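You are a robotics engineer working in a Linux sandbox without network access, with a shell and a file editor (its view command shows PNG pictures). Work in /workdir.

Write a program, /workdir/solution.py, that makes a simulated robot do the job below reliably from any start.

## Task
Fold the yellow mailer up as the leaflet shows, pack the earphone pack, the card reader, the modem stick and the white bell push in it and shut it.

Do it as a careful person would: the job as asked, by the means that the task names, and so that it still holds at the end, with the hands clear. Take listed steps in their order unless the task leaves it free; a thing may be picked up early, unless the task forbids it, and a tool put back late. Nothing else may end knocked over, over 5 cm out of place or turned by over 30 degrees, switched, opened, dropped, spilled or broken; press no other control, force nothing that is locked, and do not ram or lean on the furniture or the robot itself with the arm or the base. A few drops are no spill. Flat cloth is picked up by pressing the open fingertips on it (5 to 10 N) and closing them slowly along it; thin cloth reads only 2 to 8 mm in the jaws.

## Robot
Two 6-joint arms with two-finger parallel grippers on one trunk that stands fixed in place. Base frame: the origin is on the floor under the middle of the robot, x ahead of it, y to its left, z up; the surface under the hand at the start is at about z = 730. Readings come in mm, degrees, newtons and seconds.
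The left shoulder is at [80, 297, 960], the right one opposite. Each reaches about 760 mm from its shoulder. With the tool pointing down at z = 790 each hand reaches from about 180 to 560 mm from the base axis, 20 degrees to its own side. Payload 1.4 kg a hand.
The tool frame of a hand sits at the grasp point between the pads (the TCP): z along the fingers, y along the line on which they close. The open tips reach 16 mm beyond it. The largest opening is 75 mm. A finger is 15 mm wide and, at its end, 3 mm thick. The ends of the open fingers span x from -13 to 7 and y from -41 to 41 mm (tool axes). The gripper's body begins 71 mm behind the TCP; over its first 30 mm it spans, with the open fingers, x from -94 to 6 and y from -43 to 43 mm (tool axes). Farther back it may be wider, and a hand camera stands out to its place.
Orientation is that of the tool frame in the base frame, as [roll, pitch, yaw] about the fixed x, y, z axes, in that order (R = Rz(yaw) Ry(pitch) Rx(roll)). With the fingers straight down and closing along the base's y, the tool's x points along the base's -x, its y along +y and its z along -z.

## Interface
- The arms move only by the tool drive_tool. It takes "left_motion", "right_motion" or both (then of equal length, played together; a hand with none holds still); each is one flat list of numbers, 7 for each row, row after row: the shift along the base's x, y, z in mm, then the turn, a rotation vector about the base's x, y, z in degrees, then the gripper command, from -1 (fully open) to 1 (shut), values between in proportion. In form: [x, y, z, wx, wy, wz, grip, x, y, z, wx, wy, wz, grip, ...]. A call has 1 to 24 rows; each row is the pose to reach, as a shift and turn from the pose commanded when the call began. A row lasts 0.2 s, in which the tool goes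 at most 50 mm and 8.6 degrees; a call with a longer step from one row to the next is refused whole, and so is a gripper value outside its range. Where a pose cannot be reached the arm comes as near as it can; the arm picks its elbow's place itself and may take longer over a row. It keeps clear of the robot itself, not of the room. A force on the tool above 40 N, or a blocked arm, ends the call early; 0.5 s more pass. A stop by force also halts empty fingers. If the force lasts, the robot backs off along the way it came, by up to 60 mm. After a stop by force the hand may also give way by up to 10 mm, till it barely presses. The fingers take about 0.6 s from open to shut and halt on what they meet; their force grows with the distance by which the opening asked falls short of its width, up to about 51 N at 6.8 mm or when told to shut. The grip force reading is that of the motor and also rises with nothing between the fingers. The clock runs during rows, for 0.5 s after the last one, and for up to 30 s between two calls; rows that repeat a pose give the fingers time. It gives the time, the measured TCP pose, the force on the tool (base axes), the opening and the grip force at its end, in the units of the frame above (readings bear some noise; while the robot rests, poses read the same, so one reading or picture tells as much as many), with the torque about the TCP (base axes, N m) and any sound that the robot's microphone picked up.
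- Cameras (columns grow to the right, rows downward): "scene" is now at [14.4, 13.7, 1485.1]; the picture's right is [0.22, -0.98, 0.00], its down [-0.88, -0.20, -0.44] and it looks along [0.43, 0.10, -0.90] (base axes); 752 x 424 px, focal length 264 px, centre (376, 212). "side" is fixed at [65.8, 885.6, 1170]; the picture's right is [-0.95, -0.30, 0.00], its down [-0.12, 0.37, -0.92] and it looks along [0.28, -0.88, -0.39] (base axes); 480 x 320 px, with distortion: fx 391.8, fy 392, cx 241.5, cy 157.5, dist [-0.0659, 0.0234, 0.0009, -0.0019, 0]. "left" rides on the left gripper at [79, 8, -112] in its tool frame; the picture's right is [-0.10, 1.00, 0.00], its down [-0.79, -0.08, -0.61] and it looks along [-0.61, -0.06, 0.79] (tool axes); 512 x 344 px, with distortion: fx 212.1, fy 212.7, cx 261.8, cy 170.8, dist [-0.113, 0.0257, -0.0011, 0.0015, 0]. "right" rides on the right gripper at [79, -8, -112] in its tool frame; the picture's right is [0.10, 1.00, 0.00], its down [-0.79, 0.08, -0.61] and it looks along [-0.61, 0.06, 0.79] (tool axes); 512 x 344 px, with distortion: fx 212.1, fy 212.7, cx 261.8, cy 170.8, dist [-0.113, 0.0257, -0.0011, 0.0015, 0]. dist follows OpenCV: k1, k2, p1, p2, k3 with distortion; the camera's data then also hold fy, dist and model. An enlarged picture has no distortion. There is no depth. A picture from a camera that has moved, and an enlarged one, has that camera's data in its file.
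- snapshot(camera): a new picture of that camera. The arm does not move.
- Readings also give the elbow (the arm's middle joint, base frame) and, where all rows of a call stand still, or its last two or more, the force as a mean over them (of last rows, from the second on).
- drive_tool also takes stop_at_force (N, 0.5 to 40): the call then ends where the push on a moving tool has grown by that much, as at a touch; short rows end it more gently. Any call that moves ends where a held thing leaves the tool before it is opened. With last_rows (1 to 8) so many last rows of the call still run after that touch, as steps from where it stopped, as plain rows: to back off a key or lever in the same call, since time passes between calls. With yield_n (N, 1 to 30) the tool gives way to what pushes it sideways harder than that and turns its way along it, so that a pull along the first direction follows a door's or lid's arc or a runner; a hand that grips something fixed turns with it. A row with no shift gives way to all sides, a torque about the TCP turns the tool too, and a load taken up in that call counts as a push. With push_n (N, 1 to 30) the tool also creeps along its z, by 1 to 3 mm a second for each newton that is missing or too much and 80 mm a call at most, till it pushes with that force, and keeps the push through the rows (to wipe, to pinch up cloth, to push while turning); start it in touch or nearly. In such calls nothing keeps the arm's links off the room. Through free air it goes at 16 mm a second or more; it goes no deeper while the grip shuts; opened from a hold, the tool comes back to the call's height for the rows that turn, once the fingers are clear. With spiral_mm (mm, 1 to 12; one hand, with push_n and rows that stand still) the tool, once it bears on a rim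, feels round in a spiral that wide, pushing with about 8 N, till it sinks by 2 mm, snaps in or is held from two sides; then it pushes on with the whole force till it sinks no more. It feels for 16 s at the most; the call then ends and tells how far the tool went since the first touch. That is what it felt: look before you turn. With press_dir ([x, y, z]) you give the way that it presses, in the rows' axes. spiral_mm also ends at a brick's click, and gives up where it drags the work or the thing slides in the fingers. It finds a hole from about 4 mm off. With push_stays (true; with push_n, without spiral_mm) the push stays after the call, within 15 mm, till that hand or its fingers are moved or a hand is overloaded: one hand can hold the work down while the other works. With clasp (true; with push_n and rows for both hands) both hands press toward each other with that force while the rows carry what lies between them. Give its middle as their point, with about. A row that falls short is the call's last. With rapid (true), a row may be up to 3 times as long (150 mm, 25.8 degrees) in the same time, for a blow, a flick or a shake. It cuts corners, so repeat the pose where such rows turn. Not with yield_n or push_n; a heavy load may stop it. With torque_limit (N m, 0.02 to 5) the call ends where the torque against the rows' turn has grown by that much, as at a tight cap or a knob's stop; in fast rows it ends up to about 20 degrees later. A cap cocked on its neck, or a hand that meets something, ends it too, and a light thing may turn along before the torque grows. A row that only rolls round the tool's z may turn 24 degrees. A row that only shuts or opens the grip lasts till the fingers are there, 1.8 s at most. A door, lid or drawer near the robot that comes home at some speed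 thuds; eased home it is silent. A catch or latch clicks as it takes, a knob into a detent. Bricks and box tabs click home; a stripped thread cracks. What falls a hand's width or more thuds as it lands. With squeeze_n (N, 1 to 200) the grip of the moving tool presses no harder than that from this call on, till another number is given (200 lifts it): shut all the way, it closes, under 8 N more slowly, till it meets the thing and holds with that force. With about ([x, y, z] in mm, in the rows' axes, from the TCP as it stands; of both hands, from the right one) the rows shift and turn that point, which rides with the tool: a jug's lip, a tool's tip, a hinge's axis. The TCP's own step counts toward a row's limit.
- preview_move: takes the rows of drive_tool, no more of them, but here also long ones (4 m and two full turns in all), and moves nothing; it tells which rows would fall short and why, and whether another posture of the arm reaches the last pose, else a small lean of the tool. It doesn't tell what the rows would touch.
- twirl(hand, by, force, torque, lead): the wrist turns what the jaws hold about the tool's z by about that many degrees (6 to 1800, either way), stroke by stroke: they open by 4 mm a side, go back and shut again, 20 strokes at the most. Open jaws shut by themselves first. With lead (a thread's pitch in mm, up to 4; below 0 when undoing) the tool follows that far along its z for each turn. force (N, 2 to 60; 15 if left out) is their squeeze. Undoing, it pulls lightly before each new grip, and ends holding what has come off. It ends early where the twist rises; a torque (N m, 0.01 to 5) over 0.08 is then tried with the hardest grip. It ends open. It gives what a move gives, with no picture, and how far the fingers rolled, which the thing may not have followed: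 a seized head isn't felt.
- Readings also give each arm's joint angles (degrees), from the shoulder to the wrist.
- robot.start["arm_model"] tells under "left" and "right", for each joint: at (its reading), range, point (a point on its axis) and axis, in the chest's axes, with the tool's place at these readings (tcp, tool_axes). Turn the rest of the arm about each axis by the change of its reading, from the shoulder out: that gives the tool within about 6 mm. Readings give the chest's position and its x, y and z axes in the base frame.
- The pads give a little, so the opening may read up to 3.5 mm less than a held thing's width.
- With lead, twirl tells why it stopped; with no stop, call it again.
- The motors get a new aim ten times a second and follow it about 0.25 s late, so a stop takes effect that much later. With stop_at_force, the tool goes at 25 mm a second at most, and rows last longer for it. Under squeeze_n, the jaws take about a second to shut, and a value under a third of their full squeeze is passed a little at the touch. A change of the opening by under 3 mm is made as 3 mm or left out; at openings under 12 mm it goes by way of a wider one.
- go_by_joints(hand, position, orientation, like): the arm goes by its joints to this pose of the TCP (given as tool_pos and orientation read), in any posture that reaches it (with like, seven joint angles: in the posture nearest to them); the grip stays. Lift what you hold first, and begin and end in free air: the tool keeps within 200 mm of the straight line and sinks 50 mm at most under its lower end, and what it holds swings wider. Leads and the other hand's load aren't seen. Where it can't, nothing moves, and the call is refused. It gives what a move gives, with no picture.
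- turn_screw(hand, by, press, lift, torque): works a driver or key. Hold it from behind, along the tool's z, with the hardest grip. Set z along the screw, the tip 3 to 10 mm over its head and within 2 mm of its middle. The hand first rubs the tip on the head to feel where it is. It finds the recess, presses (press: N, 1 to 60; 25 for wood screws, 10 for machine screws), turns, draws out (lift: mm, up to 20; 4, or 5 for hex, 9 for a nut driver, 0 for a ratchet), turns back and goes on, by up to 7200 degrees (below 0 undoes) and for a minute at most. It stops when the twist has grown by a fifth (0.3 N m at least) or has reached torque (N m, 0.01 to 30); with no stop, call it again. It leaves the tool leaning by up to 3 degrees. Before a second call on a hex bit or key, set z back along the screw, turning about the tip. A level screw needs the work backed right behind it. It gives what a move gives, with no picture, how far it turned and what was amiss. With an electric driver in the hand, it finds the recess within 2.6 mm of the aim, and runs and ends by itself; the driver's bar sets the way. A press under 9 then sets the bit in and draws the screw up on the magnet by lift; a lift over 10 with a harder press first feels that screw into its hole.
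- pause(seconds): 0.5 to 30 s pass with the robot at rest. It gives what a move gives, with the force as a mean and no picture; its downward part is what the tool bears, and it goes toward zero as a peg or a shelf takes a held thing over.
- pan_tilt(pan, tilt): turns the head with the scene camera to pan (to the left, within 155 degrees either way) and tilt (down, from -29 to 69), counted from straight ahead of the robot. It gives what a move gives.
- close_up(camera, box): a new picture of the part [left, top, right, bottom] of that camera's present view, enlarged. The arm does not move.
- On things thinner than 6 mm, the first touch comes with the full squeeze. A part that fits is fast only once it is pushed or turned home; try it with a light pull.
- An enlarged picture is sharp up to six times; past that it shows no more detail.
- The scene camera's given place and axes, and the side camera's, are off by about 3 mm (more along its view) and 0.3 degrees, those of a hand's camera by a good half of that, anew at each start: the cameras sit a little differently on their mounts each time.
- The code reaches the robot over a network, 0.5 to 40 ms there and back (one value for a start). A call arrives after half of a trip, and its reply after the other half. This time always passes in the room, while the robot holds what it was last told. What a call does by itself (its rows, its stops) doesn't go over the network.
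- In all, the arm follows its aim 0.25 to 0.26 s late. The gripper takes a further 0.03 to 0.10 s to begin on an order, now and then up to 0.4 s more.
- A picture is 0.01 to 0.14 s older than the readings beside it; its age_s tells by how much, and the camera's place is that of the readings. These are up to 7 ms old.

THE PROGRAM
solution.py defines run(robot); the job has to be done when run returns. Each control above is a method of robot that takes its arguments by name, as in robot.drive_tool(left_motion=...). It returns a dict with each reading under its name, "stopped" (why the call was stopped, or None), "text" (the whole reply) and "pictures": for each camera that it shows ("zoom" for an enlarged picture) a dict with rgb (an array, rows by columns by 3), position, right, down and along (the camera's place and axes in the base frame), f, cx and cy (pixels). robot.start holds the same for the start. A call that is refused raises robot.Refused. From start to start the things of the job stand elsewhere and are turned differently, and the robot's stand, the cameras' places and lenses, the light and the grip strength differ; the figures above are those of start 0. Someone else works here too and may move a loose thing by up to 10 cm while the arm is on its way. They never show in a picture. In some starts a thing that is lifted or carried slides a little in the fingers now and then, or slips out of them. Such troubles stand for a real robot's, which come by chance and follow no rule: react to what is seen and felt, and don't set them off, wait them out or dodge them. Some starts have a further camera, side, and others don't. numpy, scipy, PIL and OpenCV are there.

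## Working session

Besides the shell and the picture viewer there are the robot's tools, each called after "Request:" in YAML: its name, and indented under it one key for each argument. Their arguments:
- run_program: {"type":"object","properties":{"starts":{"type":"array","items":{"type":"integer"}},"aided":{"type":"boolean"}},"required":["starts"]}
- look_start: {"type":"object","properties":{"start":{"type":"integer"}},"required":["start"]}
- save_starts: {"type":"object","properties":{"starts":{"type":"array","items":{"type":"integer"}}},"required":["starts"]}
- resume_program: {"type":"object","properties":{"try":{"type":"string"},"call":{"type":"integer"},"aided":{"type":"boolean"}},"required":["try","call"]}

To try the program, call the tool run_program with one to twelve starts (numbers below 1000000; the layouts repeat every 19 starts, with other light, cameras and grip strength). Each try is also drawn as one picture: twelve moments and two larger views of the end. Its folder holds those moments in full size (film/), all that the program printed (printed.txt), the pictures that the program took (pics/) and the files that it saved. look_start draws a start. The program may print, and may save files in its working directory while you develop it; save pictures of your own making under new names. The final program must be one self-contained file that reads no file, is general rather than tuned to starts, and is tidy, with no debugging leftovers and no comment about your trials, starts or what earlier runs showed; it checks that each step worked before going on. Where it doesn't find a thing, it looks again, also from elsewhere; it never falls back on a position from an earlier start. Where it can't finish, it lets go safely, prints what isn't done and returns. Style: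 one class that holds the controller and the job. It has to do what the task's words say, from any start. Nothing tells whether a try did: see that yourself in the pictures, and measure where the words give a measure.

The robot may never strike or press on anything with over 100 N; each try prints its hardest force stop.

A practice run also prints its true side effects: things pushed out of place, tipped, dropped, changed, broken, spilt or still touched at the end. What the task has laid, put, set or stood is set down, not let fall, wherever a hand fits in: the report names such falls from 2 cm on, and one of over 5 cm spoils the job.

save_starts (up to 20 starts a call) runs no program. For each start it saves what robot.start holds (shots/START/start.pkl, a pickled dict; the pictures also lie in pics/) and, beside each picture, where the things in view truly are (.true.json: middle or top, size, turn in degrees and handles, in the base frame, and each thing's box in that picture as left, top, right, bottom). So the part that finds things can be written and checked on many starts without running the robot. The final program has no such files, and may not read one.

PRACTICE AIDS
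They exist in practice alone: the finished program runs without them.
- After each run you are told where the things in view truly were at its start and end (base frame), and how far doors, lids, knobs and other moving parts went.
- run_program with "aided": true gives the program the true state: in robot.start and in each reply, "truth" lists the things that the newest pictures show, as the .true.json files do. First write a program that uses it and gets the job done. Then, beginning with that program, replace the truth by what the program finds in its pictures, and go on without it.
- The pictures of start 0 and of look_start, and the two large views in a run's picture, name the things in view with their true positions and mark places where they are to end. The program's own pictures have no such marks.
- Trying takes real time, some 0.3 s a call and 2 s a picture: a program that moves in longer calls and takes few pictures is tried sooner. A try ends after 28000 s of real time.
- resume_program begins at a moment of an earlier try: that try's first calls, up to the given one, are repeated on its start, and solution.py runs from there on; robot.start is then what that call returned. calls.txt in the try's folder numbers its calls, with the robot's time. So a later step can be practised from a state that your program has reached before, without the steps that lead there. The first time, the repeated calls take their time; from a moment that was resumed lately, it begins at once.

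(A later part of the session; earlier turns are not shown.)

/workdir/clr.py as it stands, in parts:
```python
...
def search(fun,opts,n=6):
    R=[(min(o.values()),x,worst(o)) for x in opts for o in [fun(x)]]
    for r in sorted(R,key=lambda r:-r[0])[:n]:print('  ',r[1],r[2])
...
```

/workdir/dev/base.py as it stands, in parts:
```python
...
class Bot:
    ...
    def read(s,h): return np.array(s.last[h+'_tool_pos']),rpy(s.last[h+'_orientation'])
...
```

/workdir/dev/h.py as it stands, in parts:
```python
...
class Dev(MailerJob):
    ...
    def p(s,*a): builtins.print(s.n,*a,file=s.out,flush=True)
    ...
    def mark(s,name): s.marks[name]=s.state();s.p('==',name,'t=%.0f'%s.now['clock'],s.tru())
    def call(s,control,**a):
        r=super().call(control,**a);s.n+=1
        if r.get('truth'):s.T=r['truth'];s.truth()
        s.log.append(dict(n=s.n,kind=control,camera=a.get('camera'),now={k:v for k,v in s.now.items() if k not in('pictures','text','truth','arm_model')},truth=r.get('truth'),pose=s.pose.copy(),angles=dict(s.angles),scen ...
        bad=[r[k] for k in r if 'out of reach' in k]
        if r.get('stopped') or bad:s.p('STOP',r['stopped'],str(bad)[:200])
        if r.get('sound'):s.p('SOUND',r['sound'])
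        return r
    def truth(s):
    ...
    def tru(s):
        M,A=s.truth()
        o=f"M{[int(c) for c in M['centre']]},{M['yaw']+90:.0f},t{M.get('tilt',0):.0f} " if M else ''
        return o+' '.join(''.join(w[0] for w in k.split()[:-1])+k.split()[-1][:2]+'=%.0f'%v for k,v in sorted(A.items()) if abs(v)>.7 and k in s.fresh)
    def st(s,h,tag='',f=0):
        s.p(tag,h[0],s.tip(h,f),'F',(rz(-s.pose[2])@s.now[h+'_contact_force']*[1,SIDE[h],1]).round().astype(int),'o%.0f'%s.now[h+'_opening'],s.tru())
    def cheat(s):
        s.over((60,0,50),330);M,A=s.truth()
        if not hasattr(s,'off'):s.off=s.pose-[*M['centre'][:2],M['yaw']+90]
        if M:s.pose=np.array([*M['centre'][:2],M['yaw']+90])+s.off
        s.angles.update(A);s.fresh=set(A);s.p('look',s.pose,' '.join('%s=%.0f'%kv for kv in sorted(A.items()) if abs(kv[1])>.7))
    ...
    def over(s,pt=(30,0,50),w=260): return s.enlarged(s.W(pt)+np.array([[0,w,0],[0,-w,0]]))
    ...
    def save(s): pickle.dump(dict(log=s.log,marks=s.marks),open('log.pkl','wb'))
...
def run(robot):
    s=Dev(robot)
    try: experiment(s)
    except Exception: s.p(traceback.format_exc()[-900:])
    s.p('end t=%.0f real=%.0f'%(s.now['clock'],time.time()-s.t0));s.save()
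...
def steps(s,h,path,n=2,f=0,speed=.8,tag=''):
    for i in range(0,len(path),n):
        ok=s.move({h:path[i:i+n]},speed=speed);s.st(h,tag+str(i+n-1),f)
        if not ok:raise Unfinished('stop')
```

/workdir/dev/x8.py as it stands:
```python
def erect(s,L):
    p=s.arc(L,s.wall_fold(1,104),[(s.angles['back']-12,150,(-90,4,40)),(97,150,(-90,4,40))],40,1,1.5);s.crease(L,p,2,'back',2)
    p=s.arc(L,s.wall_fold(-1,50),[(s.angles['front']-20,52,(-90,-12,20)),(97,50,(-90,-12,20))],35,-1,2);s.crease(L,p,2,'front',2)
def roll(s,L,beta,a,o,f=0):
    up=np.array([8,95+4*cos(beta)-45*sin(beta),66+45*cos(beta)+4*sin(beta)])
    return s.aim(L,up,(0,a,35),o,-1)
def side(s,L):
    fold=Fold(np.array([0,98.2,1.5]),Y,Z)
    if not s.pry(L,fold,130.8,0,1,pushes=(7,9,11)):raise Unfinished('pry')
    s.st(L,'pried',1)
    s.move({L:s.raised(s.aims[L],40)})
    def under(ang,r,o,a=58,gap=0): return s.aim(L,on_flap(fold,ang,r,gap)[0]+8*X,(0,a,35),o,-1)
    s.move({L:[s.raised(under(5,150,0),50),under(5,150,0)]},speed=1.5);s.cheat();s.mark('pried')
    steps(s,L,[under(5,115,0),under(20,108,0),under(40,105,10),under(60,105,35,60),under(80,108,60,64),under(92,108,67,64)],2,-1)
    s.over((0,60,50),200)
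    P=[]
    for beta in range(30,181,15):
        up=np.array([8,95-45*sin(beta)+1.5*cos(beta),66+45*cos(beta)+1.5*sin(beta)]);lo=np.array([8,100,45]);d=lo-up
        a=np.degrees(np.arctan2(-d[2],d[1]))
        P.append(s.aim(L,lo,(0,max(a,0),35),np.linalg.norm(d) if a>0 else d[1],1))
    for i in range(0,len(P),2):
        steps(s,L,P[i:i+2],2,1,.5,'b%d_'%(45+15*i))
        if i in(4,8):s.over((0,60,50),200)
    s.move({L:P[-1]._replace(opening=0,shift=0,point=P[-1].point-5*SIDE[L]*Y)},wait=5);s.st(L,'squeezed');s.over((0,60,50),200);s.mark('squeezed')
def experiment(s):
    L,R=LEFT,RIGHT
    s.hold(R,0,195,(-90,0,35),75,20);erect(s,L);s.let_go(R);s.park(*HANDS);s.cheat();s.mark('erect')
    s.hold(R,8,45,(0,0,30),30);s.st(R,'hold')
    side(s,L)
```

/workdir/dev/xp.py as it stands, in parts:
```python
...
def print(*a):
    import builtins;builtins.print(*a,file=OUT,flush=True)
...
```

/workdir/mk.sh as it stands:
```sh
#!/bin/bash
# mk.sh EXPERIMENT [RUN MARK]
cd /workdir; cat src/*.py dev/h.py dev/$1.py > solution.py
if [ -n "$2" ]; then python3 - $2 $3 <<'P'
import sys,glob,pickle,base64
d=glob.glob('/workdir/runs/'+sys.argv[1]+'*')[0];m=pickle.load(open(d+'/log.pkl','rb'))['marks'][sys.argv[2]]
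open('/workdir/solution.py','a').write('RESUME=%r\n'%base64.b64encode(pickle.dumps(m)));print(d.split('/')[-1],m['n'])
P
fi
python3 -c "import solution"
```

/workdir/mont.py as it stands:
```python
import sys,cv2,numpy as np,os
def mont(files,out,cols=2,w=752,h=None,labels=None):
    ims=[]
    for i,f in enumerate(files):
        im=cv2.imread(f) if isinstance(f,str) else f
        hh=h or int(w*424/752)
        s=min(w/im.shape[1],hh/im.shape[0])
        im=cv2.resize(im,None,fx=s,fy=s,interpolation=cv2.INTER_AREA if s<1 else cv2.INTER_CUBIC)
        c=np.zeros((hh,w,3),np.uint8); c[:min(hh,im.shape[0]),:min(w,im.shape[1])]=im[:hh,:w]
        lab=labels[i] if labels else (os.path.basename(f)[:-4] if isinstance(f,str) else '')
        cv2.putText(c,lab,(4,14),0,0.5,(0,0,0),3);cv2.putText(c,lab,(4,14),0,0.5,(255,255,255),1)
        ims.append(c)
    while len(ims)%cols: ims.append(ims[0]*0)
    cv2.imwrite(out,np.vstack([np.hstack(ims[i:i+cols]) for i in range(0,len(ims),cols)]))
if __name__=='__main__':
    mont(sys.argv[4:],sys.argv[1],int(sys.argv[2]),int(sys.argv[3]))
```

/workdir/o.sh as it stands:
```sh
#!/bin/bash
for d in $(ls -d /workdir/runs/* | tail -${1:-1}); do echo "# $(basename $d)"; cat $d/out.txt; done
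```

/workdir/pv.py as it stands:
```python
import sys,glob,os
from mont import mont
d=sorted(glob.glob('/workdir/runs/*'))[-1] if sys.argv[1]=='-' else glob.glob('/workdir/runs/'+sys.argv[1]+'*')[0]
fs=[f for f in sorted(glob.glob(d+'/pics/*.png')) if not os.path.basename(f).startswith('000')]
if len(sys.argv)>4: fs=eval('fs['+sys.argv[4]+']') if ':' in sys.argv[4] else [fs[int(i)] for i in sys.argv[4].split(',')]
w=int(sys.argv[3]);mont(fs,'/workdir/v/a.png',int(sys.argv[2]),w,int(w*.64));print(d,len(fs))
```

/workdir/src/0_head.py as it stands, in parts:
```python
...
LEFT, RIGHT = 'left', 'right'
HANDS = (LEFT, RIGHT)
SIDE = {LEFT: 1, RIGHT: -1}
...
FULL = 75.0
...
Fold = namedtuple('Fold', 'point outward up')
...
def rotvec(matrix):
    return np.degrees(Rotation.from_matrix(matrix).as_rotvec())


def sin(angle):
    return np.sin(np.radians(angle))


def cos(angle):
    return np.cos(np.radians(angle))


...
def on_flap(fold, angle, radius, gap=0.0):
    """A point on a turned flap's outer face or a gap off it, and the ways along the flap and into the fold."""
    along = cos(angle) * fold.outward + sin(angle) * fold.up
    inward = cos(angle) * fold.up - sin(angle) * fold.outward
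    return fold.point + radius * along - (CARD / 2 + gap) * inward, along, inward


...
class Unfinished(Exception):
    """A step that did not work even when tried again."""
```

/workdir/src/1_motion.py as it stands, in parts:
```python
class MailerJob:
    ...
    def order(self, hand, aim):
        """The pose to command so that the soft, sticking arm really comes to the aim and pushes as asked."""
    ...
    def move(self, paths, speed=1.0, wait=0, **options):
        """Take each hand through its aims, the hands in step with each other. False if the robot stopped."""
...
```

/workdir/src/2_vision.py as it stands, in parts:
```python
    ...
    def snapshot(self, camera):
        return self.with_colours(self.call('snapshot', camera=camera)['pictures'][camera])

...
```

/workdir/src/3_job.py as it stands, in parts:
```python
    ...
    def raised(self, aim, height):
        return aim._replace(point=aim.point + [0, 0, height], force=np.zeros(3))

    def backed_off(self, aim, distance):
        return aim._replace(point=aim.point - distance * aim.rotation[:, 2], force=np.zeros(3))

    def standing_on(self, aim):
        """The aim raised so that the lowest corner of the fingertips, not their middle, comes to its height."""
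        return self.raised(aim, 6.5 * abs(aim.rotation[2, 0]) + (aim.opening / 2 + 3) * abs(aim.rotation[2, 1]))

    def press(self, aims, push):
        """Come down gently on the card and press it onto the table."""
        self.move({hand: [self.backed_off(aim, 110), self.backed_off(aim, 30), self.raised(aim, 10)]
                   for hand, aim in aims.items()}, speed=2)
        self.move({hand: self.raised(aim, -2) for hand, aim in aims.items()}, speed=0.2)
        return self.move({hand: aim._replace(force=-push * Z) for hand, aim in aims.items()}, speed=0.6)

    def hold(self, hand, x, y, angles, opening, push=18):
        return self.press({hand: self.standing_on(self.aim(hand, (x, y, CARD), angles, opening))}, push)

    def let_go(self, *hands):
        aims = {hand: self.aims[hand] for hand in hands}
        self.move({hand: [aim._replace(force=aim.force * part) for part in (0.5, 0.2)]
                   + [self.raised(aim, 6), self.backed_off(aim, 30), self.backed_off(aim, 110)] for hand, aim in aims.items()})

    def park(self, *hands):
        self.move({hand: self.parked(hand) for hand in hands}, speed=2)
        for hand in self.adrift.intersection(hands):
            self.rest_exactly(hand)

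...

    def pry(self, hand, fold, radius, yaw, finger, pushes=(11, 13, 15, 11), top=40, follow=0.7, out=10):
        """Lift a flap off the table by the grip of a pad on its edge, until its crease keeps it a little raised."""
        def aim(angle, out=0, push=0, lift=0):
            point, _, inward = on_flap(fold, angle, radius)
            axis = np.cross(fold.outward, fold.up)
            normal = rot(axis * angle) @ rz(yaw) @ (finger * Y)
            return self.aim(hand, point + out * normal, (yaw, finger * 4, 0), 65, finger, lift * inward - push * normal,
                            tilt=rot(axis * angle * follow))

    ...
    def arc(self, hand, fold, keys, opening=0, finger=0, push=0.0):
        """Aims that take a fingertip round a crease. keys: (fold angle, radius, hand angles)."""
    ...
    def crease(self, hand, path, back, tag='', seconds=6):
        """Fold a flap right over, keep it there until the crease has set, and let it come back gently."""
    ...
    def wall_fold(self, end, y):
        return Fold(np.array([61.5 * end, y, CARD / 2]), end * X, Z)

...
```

```bash
cd /workdir && ./o.sh && python3 pv.py - 3 600 -6:
```

```text
# 032_start6
134 over back l [ 27.1 103.9 150.4] F [6 0 0] o40 M[349, 5, 732],1,t0 lbea=91 lfea=93 lwi=3 li=7 rbea=90 rfea=92
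135 held l [ 26.9 103.9 150.4] F [ 6 -1 -1] o40 M[349, 5, 732],1,t0 lbea=91 lfea=93 lwi=3 li=7 rbea=90 rfea=92
137 left l [ 94.5 169.7 218.1] F [-4 -1 -4] o40 M[349, 5, 732],1,t0 lbea=91 lwi=2 li=1 rbea=90 rfea=92
139 over front l [-42.7  47.8  54.8] F [-7  2  1] o34 M[350, 5, 732],1,t0 ba=78 fr=92 lbea=91 lfea=93 rbea=90 rfea=92
140 held l [-42.6  47.9  54.9] F [-5  2  1] o34 M[350, 5, 731],1,t0 ba=78 fr=92 lbea=91 lfea=93 rbea=90 rfea=92
142 left l [-79.1  85.7 147.6] F [-1  0 -3] o34 M[350, 5, 732],1,t0 fr=82 lbea=91 lfea=93 lwi=2 rbea=90 rfea=92
145 look [351.9   2.6   0.4] back=78 front=82 left back ear=91 left front ear=93 left wing=2 lid=1 right back ear=90 right front ear=92
145 == erect t=261 M[350, 5, 732],1,t0 lfea=93 lwi=2 rfea=92
146 STOP None ["row 9 (row 9: the arm would meet the robot's body; short by 41.0 mm and 1.0 degrees)"]
147 STOP None ["row 1 (row 1: the arm would meet the robot's body; short by 10.0 mm and 1.0 degrees)"]
148 STOP None ["row 1 (row 1: the arm would meet the robot's body; short by 34.0 mm and 4.0 degrees)"]
148 hold r [-30.4  46.2  66.2] F [-1  2  2] o30 M[350, 5, 732],1,t0 ba=78 fr=82 lbea=91 lfea=93 li=1 rbea=90 rfea=92
151 pushed 7 l [ -2.5 233.2   3. ] F [ 0  8 11] o65 M[350, 5, 732],1,t0 ba=78 fr=82 lbea=91 lfea=93 li=1 rbea=90 rfea=92
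152 lift l [  7.5 203.2  27.5] F [ 4 -1 -4] o65 M[351, -18, 732],0,t0 ba=77 fr=82 lbea=91 lfea=92 li=1 rbea=90 rfea=92
153 STOP None ["row 1 (row 1: the arm would meet the robot's body; short by 7.0 mm and 1.0 degrees)"]
155 STOP None ["row 1 (row 1: the arm would meet the robot's body; short by 6.0 mm and 1.0 degrees)"]
155 pushed 9 l [  0.7 243.8   8.3] F [-2  0  3] o65 M[351, -19, 731],0,t0 ba=77 fr=82 lfea=92 li=1 rbea=90 rfea=92
156 lift l [  4.6 196.8  22. ] F [ 0  2 -3] o65 M[352, -21, 732],0,t0 ba=77 fr=82 lbea=91 lfea=92 li=1 rbea=90 rfea=92
157 STOP None ["row 1 (row 1: the arm would meet the robot's body; short by 5.0 mm and 1.0 degrees)"]
159 pushed 11 l [ -0.5 227.5   3. ] F [-3  7  8] o65 M[352, -22, 731],0,t0 ba=77 fr=82 lbea=91 lfea=92 li=1 rbea=90 rfea=92
160 lift l [ 11.1 194.5  29.5] F [ 2  1 -3] o65 M[351, -26, 731],-1,t0 ba=77 fr=82 lbea=91 lfea=92 lwi=1 li=1 rfea=92
161 STOP None ["row 2 (row 2: the arm would meet the robot's body; short by 16.0 mm and 3.0 degrees)"]
161 Traceback (most recent call last):
  File "solution.py", line 694, in run
    try: experiment(s)
         ~~~~~~~~~~^^^
  File "solution.py", line 741, in experiment
    side(s,L)
    ~~~~^^^^^
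  File "solution.py", line 721, in side
    if not s.pry(L,fold,130.8,0,1,pushes=(7,9,11)):raise Unfinished('pry')
                                                   ^^^^^^^^^^^^^^^^^^^^^^^
<run_path>.Unfinished: pry

161 end t=288 real=102
/workdir/runs/032_start6 2
```

```bash
cd /workdir && cat >> dev/h.py <<'E'
def preview(s,h,aims):
    keep=(s.joints[h].copy(),s.slack[h].copy());p,R=s.ordered[h];rows=[]
    for a in aims:
        at,to=s.order(h,a);rows+=[float(v) for v in(*(at-p),*rotvec(to@R.T),1-2*a.opening/FULL)]
    s.joints[h],s.slack[h]=keep
    return s.robot.preview_move(**{h+'_motion':rows})['text']
E
cat > dev/x9.py <<'E'
import re
def experiment(s):
    s.n+=0
    for name,pt,ang,o in [('hold',(8,45,3),(0,0,30),30),('r0',(8,100,45),(0,0,35),30),('r0b25',(8,100,45),(0,0,25),30),('r0b15',(8,100,45),(0,0,15),30),('r30',(8,90,60),(0,30,35),60),('r64',(8,90,75),(0,64,35),67),('r64b20',(8,90,75),(0,64,20),67),('under',(8,220,8),(0,58,35),0),('under20',(8,220,8),(0,58,20),0),('pry',(0,200,0),(0,4,0),65)]:
        for h in HANDS:
            aims=[s.aim(h,np.array(pt)+[80-8*i,0,0],ang,o) for i in range(22)]
            t=preview(s,h,[s.raised(aims[0],60)]+aims);m=re.search(r'row (\d+): ([^;]*)',t)
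            s.p(name,h,m and ('x=%d'%(s.pose[0]+pt[0]+80-8*(int(m[1])-2)),m[2]))
    s.p(t)
E
./mk.sh x9 032_start6 erect
```

```text
032_start6 145
```

Request:
resume_program:
  try: "032_start6"
  call: 145
  aided: true

```text
start 6: the program ran to its end; ended at 262 s after 20 calls; force stops 0; side effects: none; picture: runs/033_start6/film.png
truly, at the start (base frame, mm): yellow mailer middle [389.0, -10.0, 731.0], turned -91.0 degrees; earphone pack middle [549.0, -370.0, 738.0], turned 3.0 degrees; yellow mailer inside top [393.0, -11.0, 733.0], turned -91.0 degrees; card reader middle [543.0, -234.0, 738.0], turned -74.0 degrees; modem stick middle [475.0, 277.0, 738.0], turned 90.0 degrees; white bell push middle [624.0, 239.0, 739.0], turned 139.0 degrees; yellow mailer right wall top middle [384.0, -175.0, 731.0], turned to 0.0 degrees (shut 90.0, open 0.0); yellow mailer right inner wall middle [384.0, -210.0, 731.0], turned to 0.0 degrees (shut 90.0, open 0.0); yellow mailer right outer wall middle [385.0, -140.0, 731.0], turned to 0.0 degrees (shut 90.0, open 0.0); yellow mailer right front ear middle [294.0, -130.0, 731.0], turned to -0.0 degrees (shut 90.0, open 0.0); yellow mailer right back ear middle [477.0, -135.0, 731.0], turned to 0.0 degrees (shut 90.0, open 0.0); yellow mailer front wall middle [296.0, -8.0, 731.0], turned to 0.0 degrees (shut 90.0, open 0.0); yellow mailer back wall middle [482.0, -13.0, 731.0], turned to -0.0 degrees (shut 90.0, open 0.0); yellow mailer right lid wing middle [571.0, -126.0, 731.0], turned to 0.0 degrees (shut 90.0, open 0.0); yellow mailer lid middle [573.0, -15.0, 731.0], turned to -0.0 degrees (shut 90.0, open 0.0); yellow mailer left front ear middle [300.0, 114.0, 731.0], turned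 to -0.0 degrees (shut 90.0, open 0.0)
truly, at the end (base frame, mm): yellow mailer middle [350.0, 5.0, 732.0], turned -89.0 degrees; earphone pack middle [549.0, -370.0, 738.0], turned 3.0 degrees; yellow mailer inside top [354.0, 5.0, 733.0], turned -89.0 degrees; card reader middle [543.0, -234.0, 738.0], turned -74.0 degrees; modem stick middle [475.0, 277.0, 738.0], turned 90.0 degrees; white bell push middle [624.0, 239.0, 739.0], turned 139.0 degrees; yellow mailer left inner wall middle [346.0, 204.0, 732.0], turned to 0.3 degrees (shut 90.0, open 0.0); yellow mailer right inner wall middle [353.0, -194.0, 731.0], turned to 0.2 degrees (shut 90.0, open 0.0); yellow mailer left wall top middle [347.0, 170.0, 732.0], turned to -0.2 degrees (shut 90.0, open 0.0); yellow mailer right wall top middle [352.0, -160.0, 732.0], turned to -0.2 degrees (shut 90.0, open 0.0); yellow mailer left lid wing middle [432.0, 117.0, 853.0], turned to 1.5 degrees (shut 90.0, open 0.0); yellow mailer left outer wall middle [348.0, 135.0, 732.0], turned to 0.0 degrees (shut 90.0, open 0.0); yellow mailer right lid wing middle [436.0, -104.0, 853.0], turned to 0.2 degrees (shut 90.0, open 0.0); yellow mailer right outer wall middle [352.0, -125.0, 732.0], turned to 0.0 degrees (shut 90.0, open 0.0); yellow mailer left front ear middle [309.0, 98.0, 765.0], turned to 92.6 degrees (shut 90.0, open 0.0); yellow mailer right front ear middle [312.0, -90.0, 765.0], turned to 92.3 degrees (shut 90.0, open 0.0)
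truly, parts that move: yellow mailer right wall top turns from 90 (shut) to 0 (open) degrees: 0 at the start, -0.2 to 0 on the way, -0.2 at the end; yellow mailer right inner wall turns from 90 (shut) to 0 (open) degrees: 0 at the start, 0 to 0.2 on the way, 0.2 at the end; yellow mailer right outer wall turns from 90 (shut) to 0 (open) degrees: 0 at the start, 0 to 0.1 on the way, 0 at the end; yellow mailer right front ear turns from 90 (shut) to 0 (open) degrees: -0 at the start, -0 to 92.3 on the way, 92.3 at the end; yellow mailer right back ear turns from 90 (shut) to 0 (open) degrees: 0 at the start, 0 to 89.6 on the way, 89.6 at the end; yellow mailer front wall turns from 90 (shut) to 0 (open) degrees: 0 at the start, 0 to 92.2 on the way, 81.8 at the end; yellow mailer back wall turns from 90 (shut) to 0 (open) degrees: -0 at the start, -0 to 78.5 on the way, 78.5 at the end; yellow mailer right lid wing turns from 90 (shut) to 0 (open) degrees: 0 at the start, 0 to 0.2 on the way, 0.2 at the end
```

```bash
cd /workdir && ./o.sh | cut -c1-400
```

```text
# 033_start6
145 hold left ('x=311', "the arm would meet the robot's body")
145 hold right ('x=327', "the arm would meet the robot's body")
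145 r0 left ('x=319', "the arm would meet the robot's body")
145 r0 right ('x=327', "the arm would meet the robot's body")
145 r0b25 left ('x=303', "the arm would meet the robot's body")
145 r0b25 right ('x=319', "the arm would meet the robot's body")
145 r0b15 left None
145 r0b15 right None
145 r30 left ('x=319', "the arm would meet the robot's body")
145 r30 right ('x=327', "the arm would meet the robot's body")
145 r64 left ('x=319', "the arm would meet the robot's body")
145 r64 right ('x=343', "the arm would meet the robot's body")
145 r64b20 left ('x=295', "the arm would meet the robot's body")
145 r64b20 right ('x=311', "the arm would meet the robot's body")
145 under left ('x=287', "the arm would meet the robot's body")
145 under right ('x=303', "the arm would meet the robot's body")
145 under20 left ('x=295', "the arm would meet the robot's body")
145 under20 right ('x=295', "the arm would meet the robot's body")
145 pry left None
145 pry right ('x=263', "the arm would meet the robot's body")
145 right hand would fall short: row 23 (row 23: the arm would meet the robot's body; short by 4.0 mm and 0.0 degrees; no clear posture reaches the last pose from here; it does with the tool turned by [-11.0, 11.0, 1.0] degrees about the base axes)
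145 end t=261 real=5
```

```bash
cd /workdir && python3 - <<'E'
import re
p='src/3_job.py';t=open(p).read()
t=t.replace('''    def standing_on(''','''    def above(self, aim, distance):
        """Backed off along the fingers, but no nearer to the robot's own body."""
        way = np.maximum(-distance * aim.rotation[:, 2], [0, -np.inf, 0])
        return aim._replace(point=aim.point + way, force=np.zeros(3))

    def standing_on(''')
t=t.replace("[self.backed_off(aim, 110), self.backed_off(aim, 30), self.raised(aim, 10)]","[self.above(aim, 110), self.above(aim, 30), self.raised(aim, 10)]")
t=t.replace("[self.raised(aim, 6), self.backed_off(aim, 30), self.backed_off(aim, 110)]","[self.raised(aim, 6), self.above(aim, 30), self.above(aim, 110)]")
open(p,'w').write(t)
p='dev/h.py';t=open(p).read()
t=t.replace("if r.get('stopped') or bad:s.p('STOP',r['stopped'],str(bad)[:200])","if r.get('stopped') or bad:\n            s.p('STOP',r['stopped'],str(bad)[:200])\n            if getattr(s,'strict',True):raise Unfinished('stop')")
t=t.replace("except Exception: s.p(traceback","except Unfinished as e: s.p('UNFINISHED',e)\n    except Exception: s.p(traceback")
open(p,'w').write(t)
p='dev/x8.py';t=open(p).read()
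t=t.replace("    s.hold(R,0,195,(-90,0,35),75,20);erect(s,L);s.let_go(R);s.park(*HANDS);s.cheat();s.mark('erect')\n","")
t=t.replace("s.hold(R,8,45,(0,0,30),30)","s.hold(R,8,45,(0,0,22),30)").replace(",35),o,-1)",",28),o,-1)").replace("max(a,0),35)","max(a,0),28)")
open(p,'w').write(t)
E
./mk.sh x8 032_start6 erect
```

```text
032_start6 145
```

Request:
resume_program:
  try: "032_start6"
  call: 145
  aided: true

```text
start 6: the program ran to its end; ended at 304 s after 19 calls; force stops 0; side effects: spares box is still touched; picture: runs/034_start6/film.png
truly, at the start (base frame, mm): yellow mailer middle [389.0, -10.0, 731.0], turned -91.0 degrees; earphone pack middle [549.0, -370.0, 738.0], turned 3.0 degrees; yellow mailer inside top [393.0, -11.0, 733.0], turned -91.0 degrees; card reader middle [543.0, -234.0, 738.0], turned -74.0 degrees; modem stick middle [475.0, 277.0, 738.0], turned 90.0 degrees; white bell push middle [624.0, 239.0, 739.0], turned 139.0 degrees; yellow mailer right wall top middle [384.0, -175.0, 731.0], turned to 0.0 degrees (shut 90.0, open 0.0); yellow mailer right inner wall middle [384.0, -210.0, 731.0], turned to 0.0 degrees (shut 90.0, open 0.0); yellow mailer right outer wall middle [385.0, -140.0, 731.0], turned to 0.0 degrees (shut 90.0, open 0.0); yellow mailer right front ear middle [294.0, -130.0, 731.0], turned to -0.0 degrees (shut 90.0, open 0.0); yellow mailer right back ear middle [477.0, -135.0, 731.0], turned to 0.0 degrees (shut 90.0, open 0.0); yellow mailer front wall middle [296.0, -8.0, 731.0], turned to 0.0 degrees (shut 90.0, open 0.0); yellow mailer back wall middle [482.0, -13.0, 731.0], turned to -0.0 degrees (shut 90.0, open 0.0); yellow mailer right lid wing middle [571.0, -126.0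, 731.0], turned to 0.0 degrees (shut 90.0, open 0.0); yellow mailer lid middle [573.0, -15.0, 731.0], turned to -0.0 degrees (shut 90.0, open 0.0); yellow mailer left front ear middle [300.0, 114.0, 731.0], turned to -0.0 degrees (shut 90.0, open 0.0)
truly, at the end (base frame, mm): yellow mailer middle [363.0, 1.0, 731.0], turned -98.0 degrees; earphone pack middle [549.0, -370.0, 738.0], turned 3.0 degrees; yellow mailer inside top [367.0, 0.0, 733.0], turned -98.0 degrees; card reader middle [543.0, -234.0, 738.0], turned -74.0 degrees; modem stick middle [475.0, 277.0, 738.0], turned 90.0 degrees; white bell push middle [624.0, 239.0, 739.0], turned 139.0 degrees; yellow mailer right front ear middle [311.0, -87.0, 765.0], turned to 92.2 degrees (shut 90.0, open 0.0); yellow mailer left inner wall middle [390.0, 198.0, 732.0], turned to -1.6 degrees (shut 90.0, open 0.0); yellow mailer right back ear middle [396.0, -100.0, 770.0], turned to 89.5 degrees (shut 90.0, open 0.0); yellow mailer front wall middle [297.0, 10.0, 762.0], turned to 81.6 degrees (shut 90.0, open 0.0); yellow mailer left wall top middle [385.0, 164.0, 732.0], turned to 1.8 degrees (shut 90.0, open 0.0); yellow mailer right outer wall middle [345.0, -128.0, 732.0], turned to 0.4 degrees (shut 90.0, open 0.0); yellow mailer back wall middle [435.0, -9.0, 761.0], turned to 68.3 degrees (shut 90.0, open 0.0); yellow mailer left outer wall middle [380.0, 130.0, 732.0], turned to 0.1 degrees (shut 90.0, open 0.0); yellow mailer left front ear middle [337.0, 99.0, 765.0], turned to 92.6 degrees (shut 90.0, open 0.0); yellow mailer right wall top middle [340.0, -162.0, 732.0], turned to -0.2 degrees (shut 90.0, open 0.0)
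truly, parts that move: yellow mailer right wall top turns from 90 (shut) to 0 (open) degrees: 0 at the start, -0.2 to 0 on the way, -0.2 at the end; yellow mailer right inner wall turns from 90 (shut) to 0 (open) degrees: 0 at the start, 0 to 0.2 on the way, 0.2 at the end; yellow mailer right outer wall turns from 90 (shut) to 0 (open) degrees: 0 at the start, 0 to 0.8 on the way, 0.4 at the end; yellow mailer right front ear turns from 90 (shut) to 0 (open) degrees: -0 at the start, -0 to 92.3 on the way, 92.2 at the end; yellow mailer right back ear turns from 90 (shut) to 0 (open) degrees: 0 at the start, 0 to 89.6 on the way, 89.5 at the end; yellow mailer front wall turns from 90 (shut) to 0 (open) degrees: 0 at the start, 0 to 81.8 on the way, 81.6 at the end; yellow mailer back wall turns from 90 (shut) to 0 (open) degrees: -0 at the start, -0 to 78.9 on the way, 68.3 at the end; yellow mailer right lid wing turns from 90 (shut) to 0 (open) degrees: 0 at the start, 0 to 0.2 on the way, 0.2 at the end
```

```bash
cd /workdir && ./o.sh && python3 pv.py - 3 600 -6:
```

```text
# 034_start6
148 hold r [ 2.3 46.   2.1] F [ 1 -1 22] o30 M[350, 5, 731],1,t0 ba=78 fr=82 lbea=91 lfea=93 li=1 rbea=90 rfea=92
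151 pushed 7 l [ -2.6 231.    2.5] F [-1  6  9] o65 M[350, 5, 731],1,t0 ba=78 fr=82 lbea=91 lfea=93 rbea=90 rfea=92
152 lift l [ -5.9 222.7  26.7] F [ 1  4 -5] o64 M[350, 5, 732],1,t0 ba=79 fr=82 lbea=91 lfea=93 rbea=90 rfea=92
153 up l [  0.9 186.7  73.4] F [-5  5  0] o65 M[364, -4, 731],-8,t0 ba=66 fr=82 lbea=91 lfea=93 rbea=90 rfea=92 rou=1
156 pushed 9 l [ -2.  233.1   3.1] F [-2  9 11] o65 M[364, -4, 731],-8,t0 ba=68 fr=82 lfea=93 rbea=90 rfea=92 rou=1
157 lift l [ -1.8 220.2  29.5] F [-1  6 -4] o65 M[364, -4, 731],-8,t0 ba=68 fr=82 lfea=93 lin=6 lou=5 lto=6 rbea=90 rfea=92 rou=1
158 up l [  6.2 170.5  70.2] F [ 3 -3 -1] o65 M[364, -4, 731],-8,t0 ba=68 fr=82 lbea=91 lfea=93 rbea=90 rfea=92 rou=1
161 pushed 11 l [ -2.2 228.8   2.9] F [-3  9 11] o65 M[363, 1, 731],-8,t0 ba=68 fr=82 lfea=93 rbea=90 rfea=92
162 lift l [ -1.9 223.8  30.9] F [ 3  6 -3] o65 M[363, 1, 731],-8,t0 ba=68 fr=82 lfea=93 lin=9 lou=3 lto=9 rbea=90 rfea=92
163 up l [  6.  165.7  67.1] F [-4  5  1] o65 M[363, 1, 731],-8,t0 ba=68 fr=82 lbea=91 lfea=93 lin=-2 lto=2 rbea=90 rfea=92
164 UNFINISHED pry
164 end t=304 real=96
/workdir/runs/034_start6 1
```

```bash
cd /workdir && ls runs/034_start6/film | head -20; python3 -c "
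from PIL import Image
import glob
f=sorted(glob.glob('runs/034_start6/film/*'))
ims=[Image.open(x).convert('RGB') for x in f[2:8]]
w,h=ims[0].size;print(w,h)
W=600;H=int(h*W/w)
o=Image.new('RGB',(W*3,H*2))
for i,m in enumerate(ims):o.paste(m.resize((W,H)),(i%3*W,i//3*H))
o.save('v/a.png')"
```

```text
00_261s.png
01_261s.png
02_278s.png
03_278s.png
04_278s.png
05_278s.png
06_295s.png
07_295s.png
08_295s.png
09_295s.png
10_304s.png
11_304s.png
640 400
```

View /workdir/v/a.png

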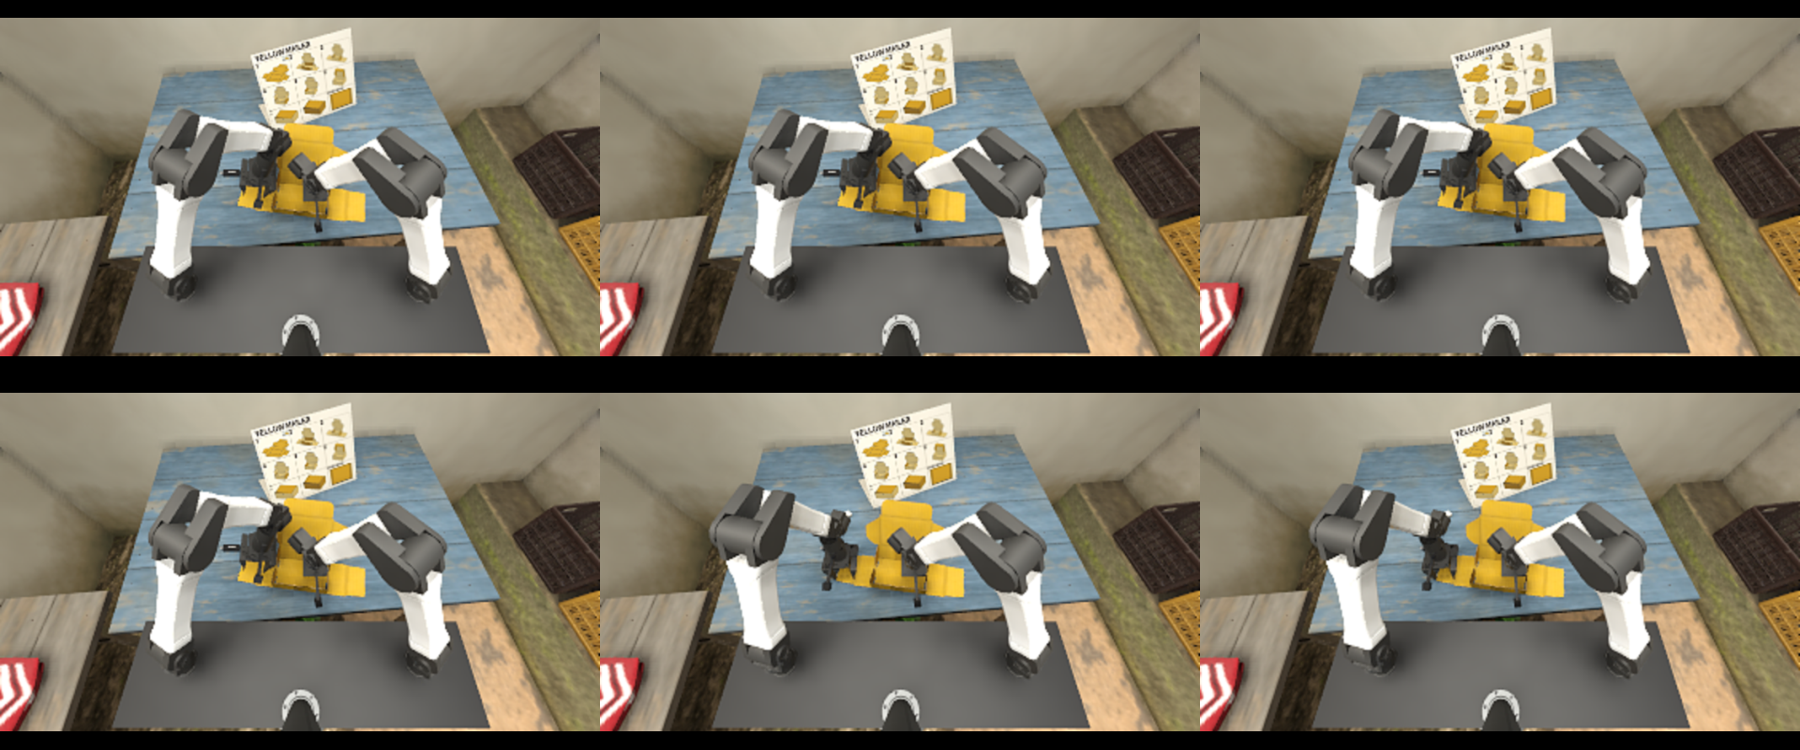

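```bash
cd /workdir && python3 - <<'E'
p='dev/h.py';t=open(p).read()
t=t.replace("    def st(s,h,tag='',f=0):\n","    def st(s,h,tag='',f=0):\n        if getattr(s,'peek',0):s.snapshot(h)\n")
t=t.replace("if abs(v)>.7 and k in s.fresh)","if abs(v)>.7 and k in s.fresh and not any(w in k for w in getattr(s,'mute',())))")
open(p,'w').write(t)
p='src/3_job.py';t=open(p).read()
t=t.replace("top=40, follow=0.7, out=10):","top=40, follow=0.7, out=10, lean=0):").replace("(yaw, finger * 4, 0), 65","(yaw, finger * 4, lean), 65")
open(p,'w').write(t)
p='dev/x8.py';t=open(p).read()
t=t.replace("fold=Fold(np.array([0,98.2,1.5]),Y,Z)","fold=Fold(np.array([0,98.2,1.5]),Y,Z);s.peek=1;s.mute=('ear',)")
t=t.replace("s.pry(L,fold,130.8,0,1,pushes=(7,9,11))","s.pry(L,fold._replace(point=fold.point-11*X),130.8,0,1,pushes=(6,8),top=34,follow=.9,lean=10)")
open(p,'w').write(t)
E
./mk.sh x8 032_start6 erect
```

```text
032_start6 145
```

Request:
resume_program:
  try: "032_start6"
  call: 145
  aided: true

```text
start 6: the program ran to its end; ended at 293 s after 20 calls; force stops 0; side effects: spares box is still touched; picture: runs/035_start6/film.png
truly, at the start (base frame, mm): yellow mailer middle [389.0, -10.0, 731.0], turned -91.0 degrees; earphone pack middle [549.0, -370.0, 738.0], turned 3.0 degrees; yellow mailer inside top [393.0, -11.0, 733.0], turned -91.0 degrees; card reader middle [543.0, -234.0, 738.0], turned -74.0 degrees; modem stick middle [475.0, 277.0, 738.0], turned 90.0 degrees; white bell push middle [624.0, 239.0, 739.0], turned 139.0 degrees; yellow mailer right wall top middle [384.0, -175.0, 731.0], turned to 0.0 degrees (shut 90.0, open 0.0); yellow mailer right inner wall middle [384.0, -210.0, 731.0], turned to 0.0 degrees (shut 90.0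, open 0.0); yellow mailer right outer wall middle [385.0, -140.0, 731.0], turned to 0.0 degrees (shut 90.0, open 0.0); yellow mailer right front ear middle [294.0, -130.0, 731.0], turned to -0.0 degrees (shut 90.0, open 0.0); yellow mailer right back ear middle [477.0, -135.0, 731.0], turned to 0.0 degrees (shut 90.0, open 0.0); yellow mailer front wall middle [296.0, -8.0, 731.0], turned to 0.0 degrees (shut 90.0, open 0.0); yellow mailer back wall middle [482.0, -13.0, 731.0], turned to -0.0 degrees (shut 90.0, open 0.0); yellow mailer right lid wing middle [571.0, -126.0, 731.0], turned to 0.0 degrees (shut 90.0, open 0.0); yellow mailer lid middle [573.0, -15.0, 731.0], turned to -0.0 degrees (shut 90.0, open 0.0); yellow mailer left front ear middle [300.0, 114.0, 731.0], turned to -0.0 degrees (shut 90.0, open 0.0)
truly, at the end (base frame, mm): yellow mailer middle [350.0, 5.0, 731.0], turned -89.0 degrees; earphone pack middle [549.0, -370.0, 738.0], turned 3.0 degrees; yellow mailer inside top [354.0, 5.0, 733.0], turned -89.0 degrees; card reader middle [543.0, -234.0, 738.0], turned -74.0 degrees; modem stick middle [475.0, 277.0, 738.0], turned 90.0 degrees; white bell push middle [624.0, 239.0, 739.0], turned 139.0 degrees; yellow mailer left inner wall middle [346.0, 204.0, 732.0], turned to -0.5 degrees (shut 90.0, open 0.0); yellow mailer right front ear middle [313.0, -89.0, 765.0], turned to 92.3 degrees (shut 90.0, open 0.0); yellow mailer right back ear middle [392.0, -89.0, 767.0], turned to 89.6 degrees (shut 90.0, open 0.0); yellow mailer left wall top middle [347.0, 170.0, 732.0], turned to -0.5 degrees (shut 90.0, open 0.0); yellow mailer front wall middle [284.0, 4.0, 762.0], turned to 81.8 degrees (shut 90.0, open 0.0); yellow mailer back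 wall middle [418.0, 6.0, 763.0], turned to 78.5 degrees (shut 90.0, open 0.0); yellow mailer right outer wall middle [352.0, -125.0, 732.0], turned to 0.0 degrees (shut 90.0, open 0.0); yellow mailer left outer wall middle [348.0, 135.0, 732.0], turned to 0.5 degrees (shut 90.0, open 0.0); yellow mailer left front ear middle [310.0, 98.0, 765.0], turned to 92.6 degrees (shut 90.0, open 0.0); yellow mailer right wall top middle [352.0, -160.0, 732.0], turned to -0.2 degrees (shut 90.0, open 0.0)
truly, parts that move: yellow mailer right wall top turns from 90 (shut) to 0 (open) degrees: 0 at the start, -0.2 to 0 on the way, -0.2 at the end; yellow mailer right inner wall turns from 90 (shut) to 0 (open) degrees: 0 at the start, 0 to 0.2 on the way, 0.2 at the end; yellow mailer right outer wall turns from 90 (shut) to 0 (open) degrees: 0 at the start, 0 to 0 on the way, 0 at the end; yellow mailer right front ear turns from 90 (shut) to 0 (open) degrees: -0 at the start, -0 to 92.3 on the way, 92.3 at the end; yellow mailer right back ear turns from 90 (shut) to 0 (open) degrees: 0 at the start, 0 to 89.6 on the way, 89.6 at the end; yellow mailer front wall turns from 90 (shut) to 0 (open) degrees: 0 at the start, 0 to 81.8 on the way, 81.8 at the end; yellow mailer back wall turns from 90 (shut) to 0 (open) degrees: -0 at the start, -0 to 78.5 on the way, 78.5 at the end; yellow mailer right lid wing turns from 90 (shut) to 0 (open) degrees: 0 at the start, 0 to 0.2 on the way, 0.2 at the end
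```

```bash
cd /workdir && ./o.sh && cat pv.py && ls runs/035*/pics | grep png | tr '\n' ' '
```

```text
# 035_start6
148 hold r [ 3.8 44.4  2.9] F [-1  0 23] o30 M[350, 5, 731],1,t0 ba=78 fr=82 lbea=91 lfea=93 li=1 rbea=90 rfea=92
152 pushed 6 l [-14.3 233.9   3.2] F [ 1  5 14] o65 M[350, 5, 731],1,t0 ba=78 fr=82
154 lift l [-13.1 223.4  27.9] F [ 1  4 -5] o65 M[350, 5, 731],1,t0 ba=78 fr=82 lin=5 lou=6 lto=5
156 up l [ -5.7 187.1  65.8] F [-4  3  1] o65 M[350, 5, 731],1,t0 ba=78 fr=82 lou=1 lto=-1
160 pushed 8 l [-13.8 232.8   3.4] F [-2  9 13] o65 M[350, 5, 731],1,t0 ba=78 fr=82
162 lift l [-13.2 222.6  29.5] F [-2  6 -1] o65 M[350, 5, 731],1,t0 ba=78 fr=82 lin=6 lou=5 lto=6
164 up l [ -4.1 180.9  64.2] F [-2  3 -1] o65 M[350, 5, 731],1,t0 ba=78 fr=82
165 UNFINISHED pry
165 end t=293 real=77
import sys,glob,os
from mont import mont
d=sorted(glob.glob('/workdir/runs/*'))[-1] if sys.argv[1]=='-' else glob.glob('/workdir/runs/'+sys.argv[1]+'*')[0]
fs=[f for f in sorted(glob.glob(d+'/pics/*.png')) if not os.path.basename(f).startswith('000')]
if len(sys.argv)>4: fs=eval('fs['+sys.argv[4]+']') if ':' in sys.argv[4] else [fs[int(i)] for i in sys.argv[4].split(',')]
w=int(sys.argv[3]);mont(fs,'/workdir/v/a.png',int(sys.argv[2]),w,int(w*.64));print(d,len(fs))
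181_zoom.png 188_left.png 190_left.png 193_left.png 197_left.png 199_left.png 201_left.png 
```

```bash
cd /workdir && python3 pv.py - 3 560 1:
```

```text
/workdir/runs/035_start6 6
```

View /workdir/v/a.png

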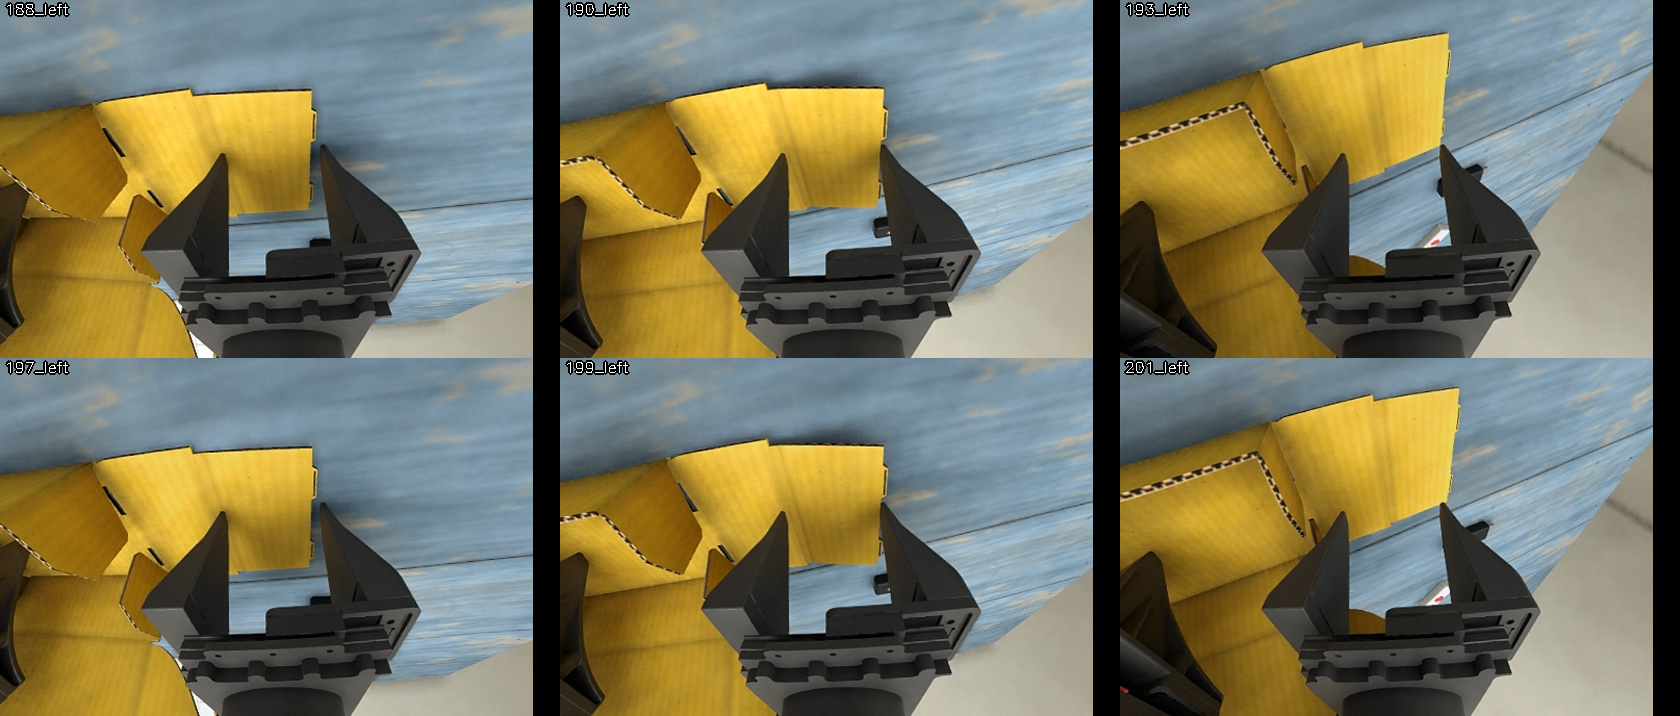

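```bash
cd /workdir
cat > dev/x8.py <<'E'
def ear_grip(s,R,wall,o=0,push=0,lift=0):
    p=on_flap(s.wall_fold(1,95.3),wall,27,-44.5)[0]
    return s.aim(R,p+lift*Z,(0,lift/8,wall-54),o,force=(0,0,-push))
def under(s,L,ang,r,o,a=58): return s.aim(L,on_flap(Fold(np.array([8,98.2,1.5]),Y,Z),ang,r,3)[0],(0,a,28),o,-1)
def rolling(s,L):
    P=[]
    for beta in range(30,181,15):
        up=np.array([8,95-45*sin(beta)+1.5*cos(beta),66+45*cos(beta)+1.5*sin(beta)]);lo=np.array([8,100,45]);d=lo-up
        a=np.degrees(np.arctan2(-d[2],d[1]))
        P.append(s.aim(L,lo,(0,max(a,0),28),np.linalg.norm(d) if a>0 else d[1],1))
    return P
def raise_side(s,L):
    steps(s,L,[under(s,L,*k) for k in [(25,112,0),(40,112,10),(60,110,35,60),(80,108,60,64),(92,108,67,64)]],2,-1)
    s.over((0,60,50),200)
    P=rolling(s,L)
    for i in range(0,len(P),2):
        steps(s,L,P[i:i+2],2,1,.5,'b%d_'%(45+15*i))
        if i in(4,8):s.over((0,60,50),200)
    s.move({L:P[-1]._replace(opening=0,shift=0,point=P[-1].point-5*SIDE[L]*Y)},wait=5);s.st(L,'squeezed');s.over((0,60,50),200);s.mark('squeezed')
def experiment(s):
    L,R=LEFT,RIGHT;w=s.angles['back'];s.peek=1
    g=ear_grip(s,R,w,40);s.move({R:[s.above(g,130),s.above(g,50)]},speed=2);s.move({R:g});s.move({R:ear_grip(s,R,w)},wait=4);s.st(R,'ear')
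    s.move({R:[ear_grip(s,R,a,0,8) for a in((w+92)/2,92)]},speed=.7);s.st(R,'up')
    s.crease(L,s.arc(L,s.wall_fold(-1,50),[(s.angles['front']-20,52,(-90,-12,20)),(95,50,(-90,-12,20))],35,-1,2),2,'front',1)
    s.move({R:[ear_grip(s,R,80),ear_grip(s,R,80,0,0,26)]},speed=.7);s.st(R,'lifted');s.mute=('ear',)
    s.move({L:[s.raised(under(s,L,9,155,0),80),under(s,L,9,155,0)]},speed=1.5);s.st(L,'beside')
    s.move({L:under(s,L,12,115,0)});s.st(L,'under')
    s.move({L:[under(s,L,16,114,0),under(s,L,20,113,0)],R:[ear_grip(s,R,80),ear_grip(s,R,92,0,10)]},speed=.7);s.st(L,'down');s.mark('under')
    raise_side(s,L)
E
./mk.sh x8 031_start6 ears2
```

```text
031_start6 129
```

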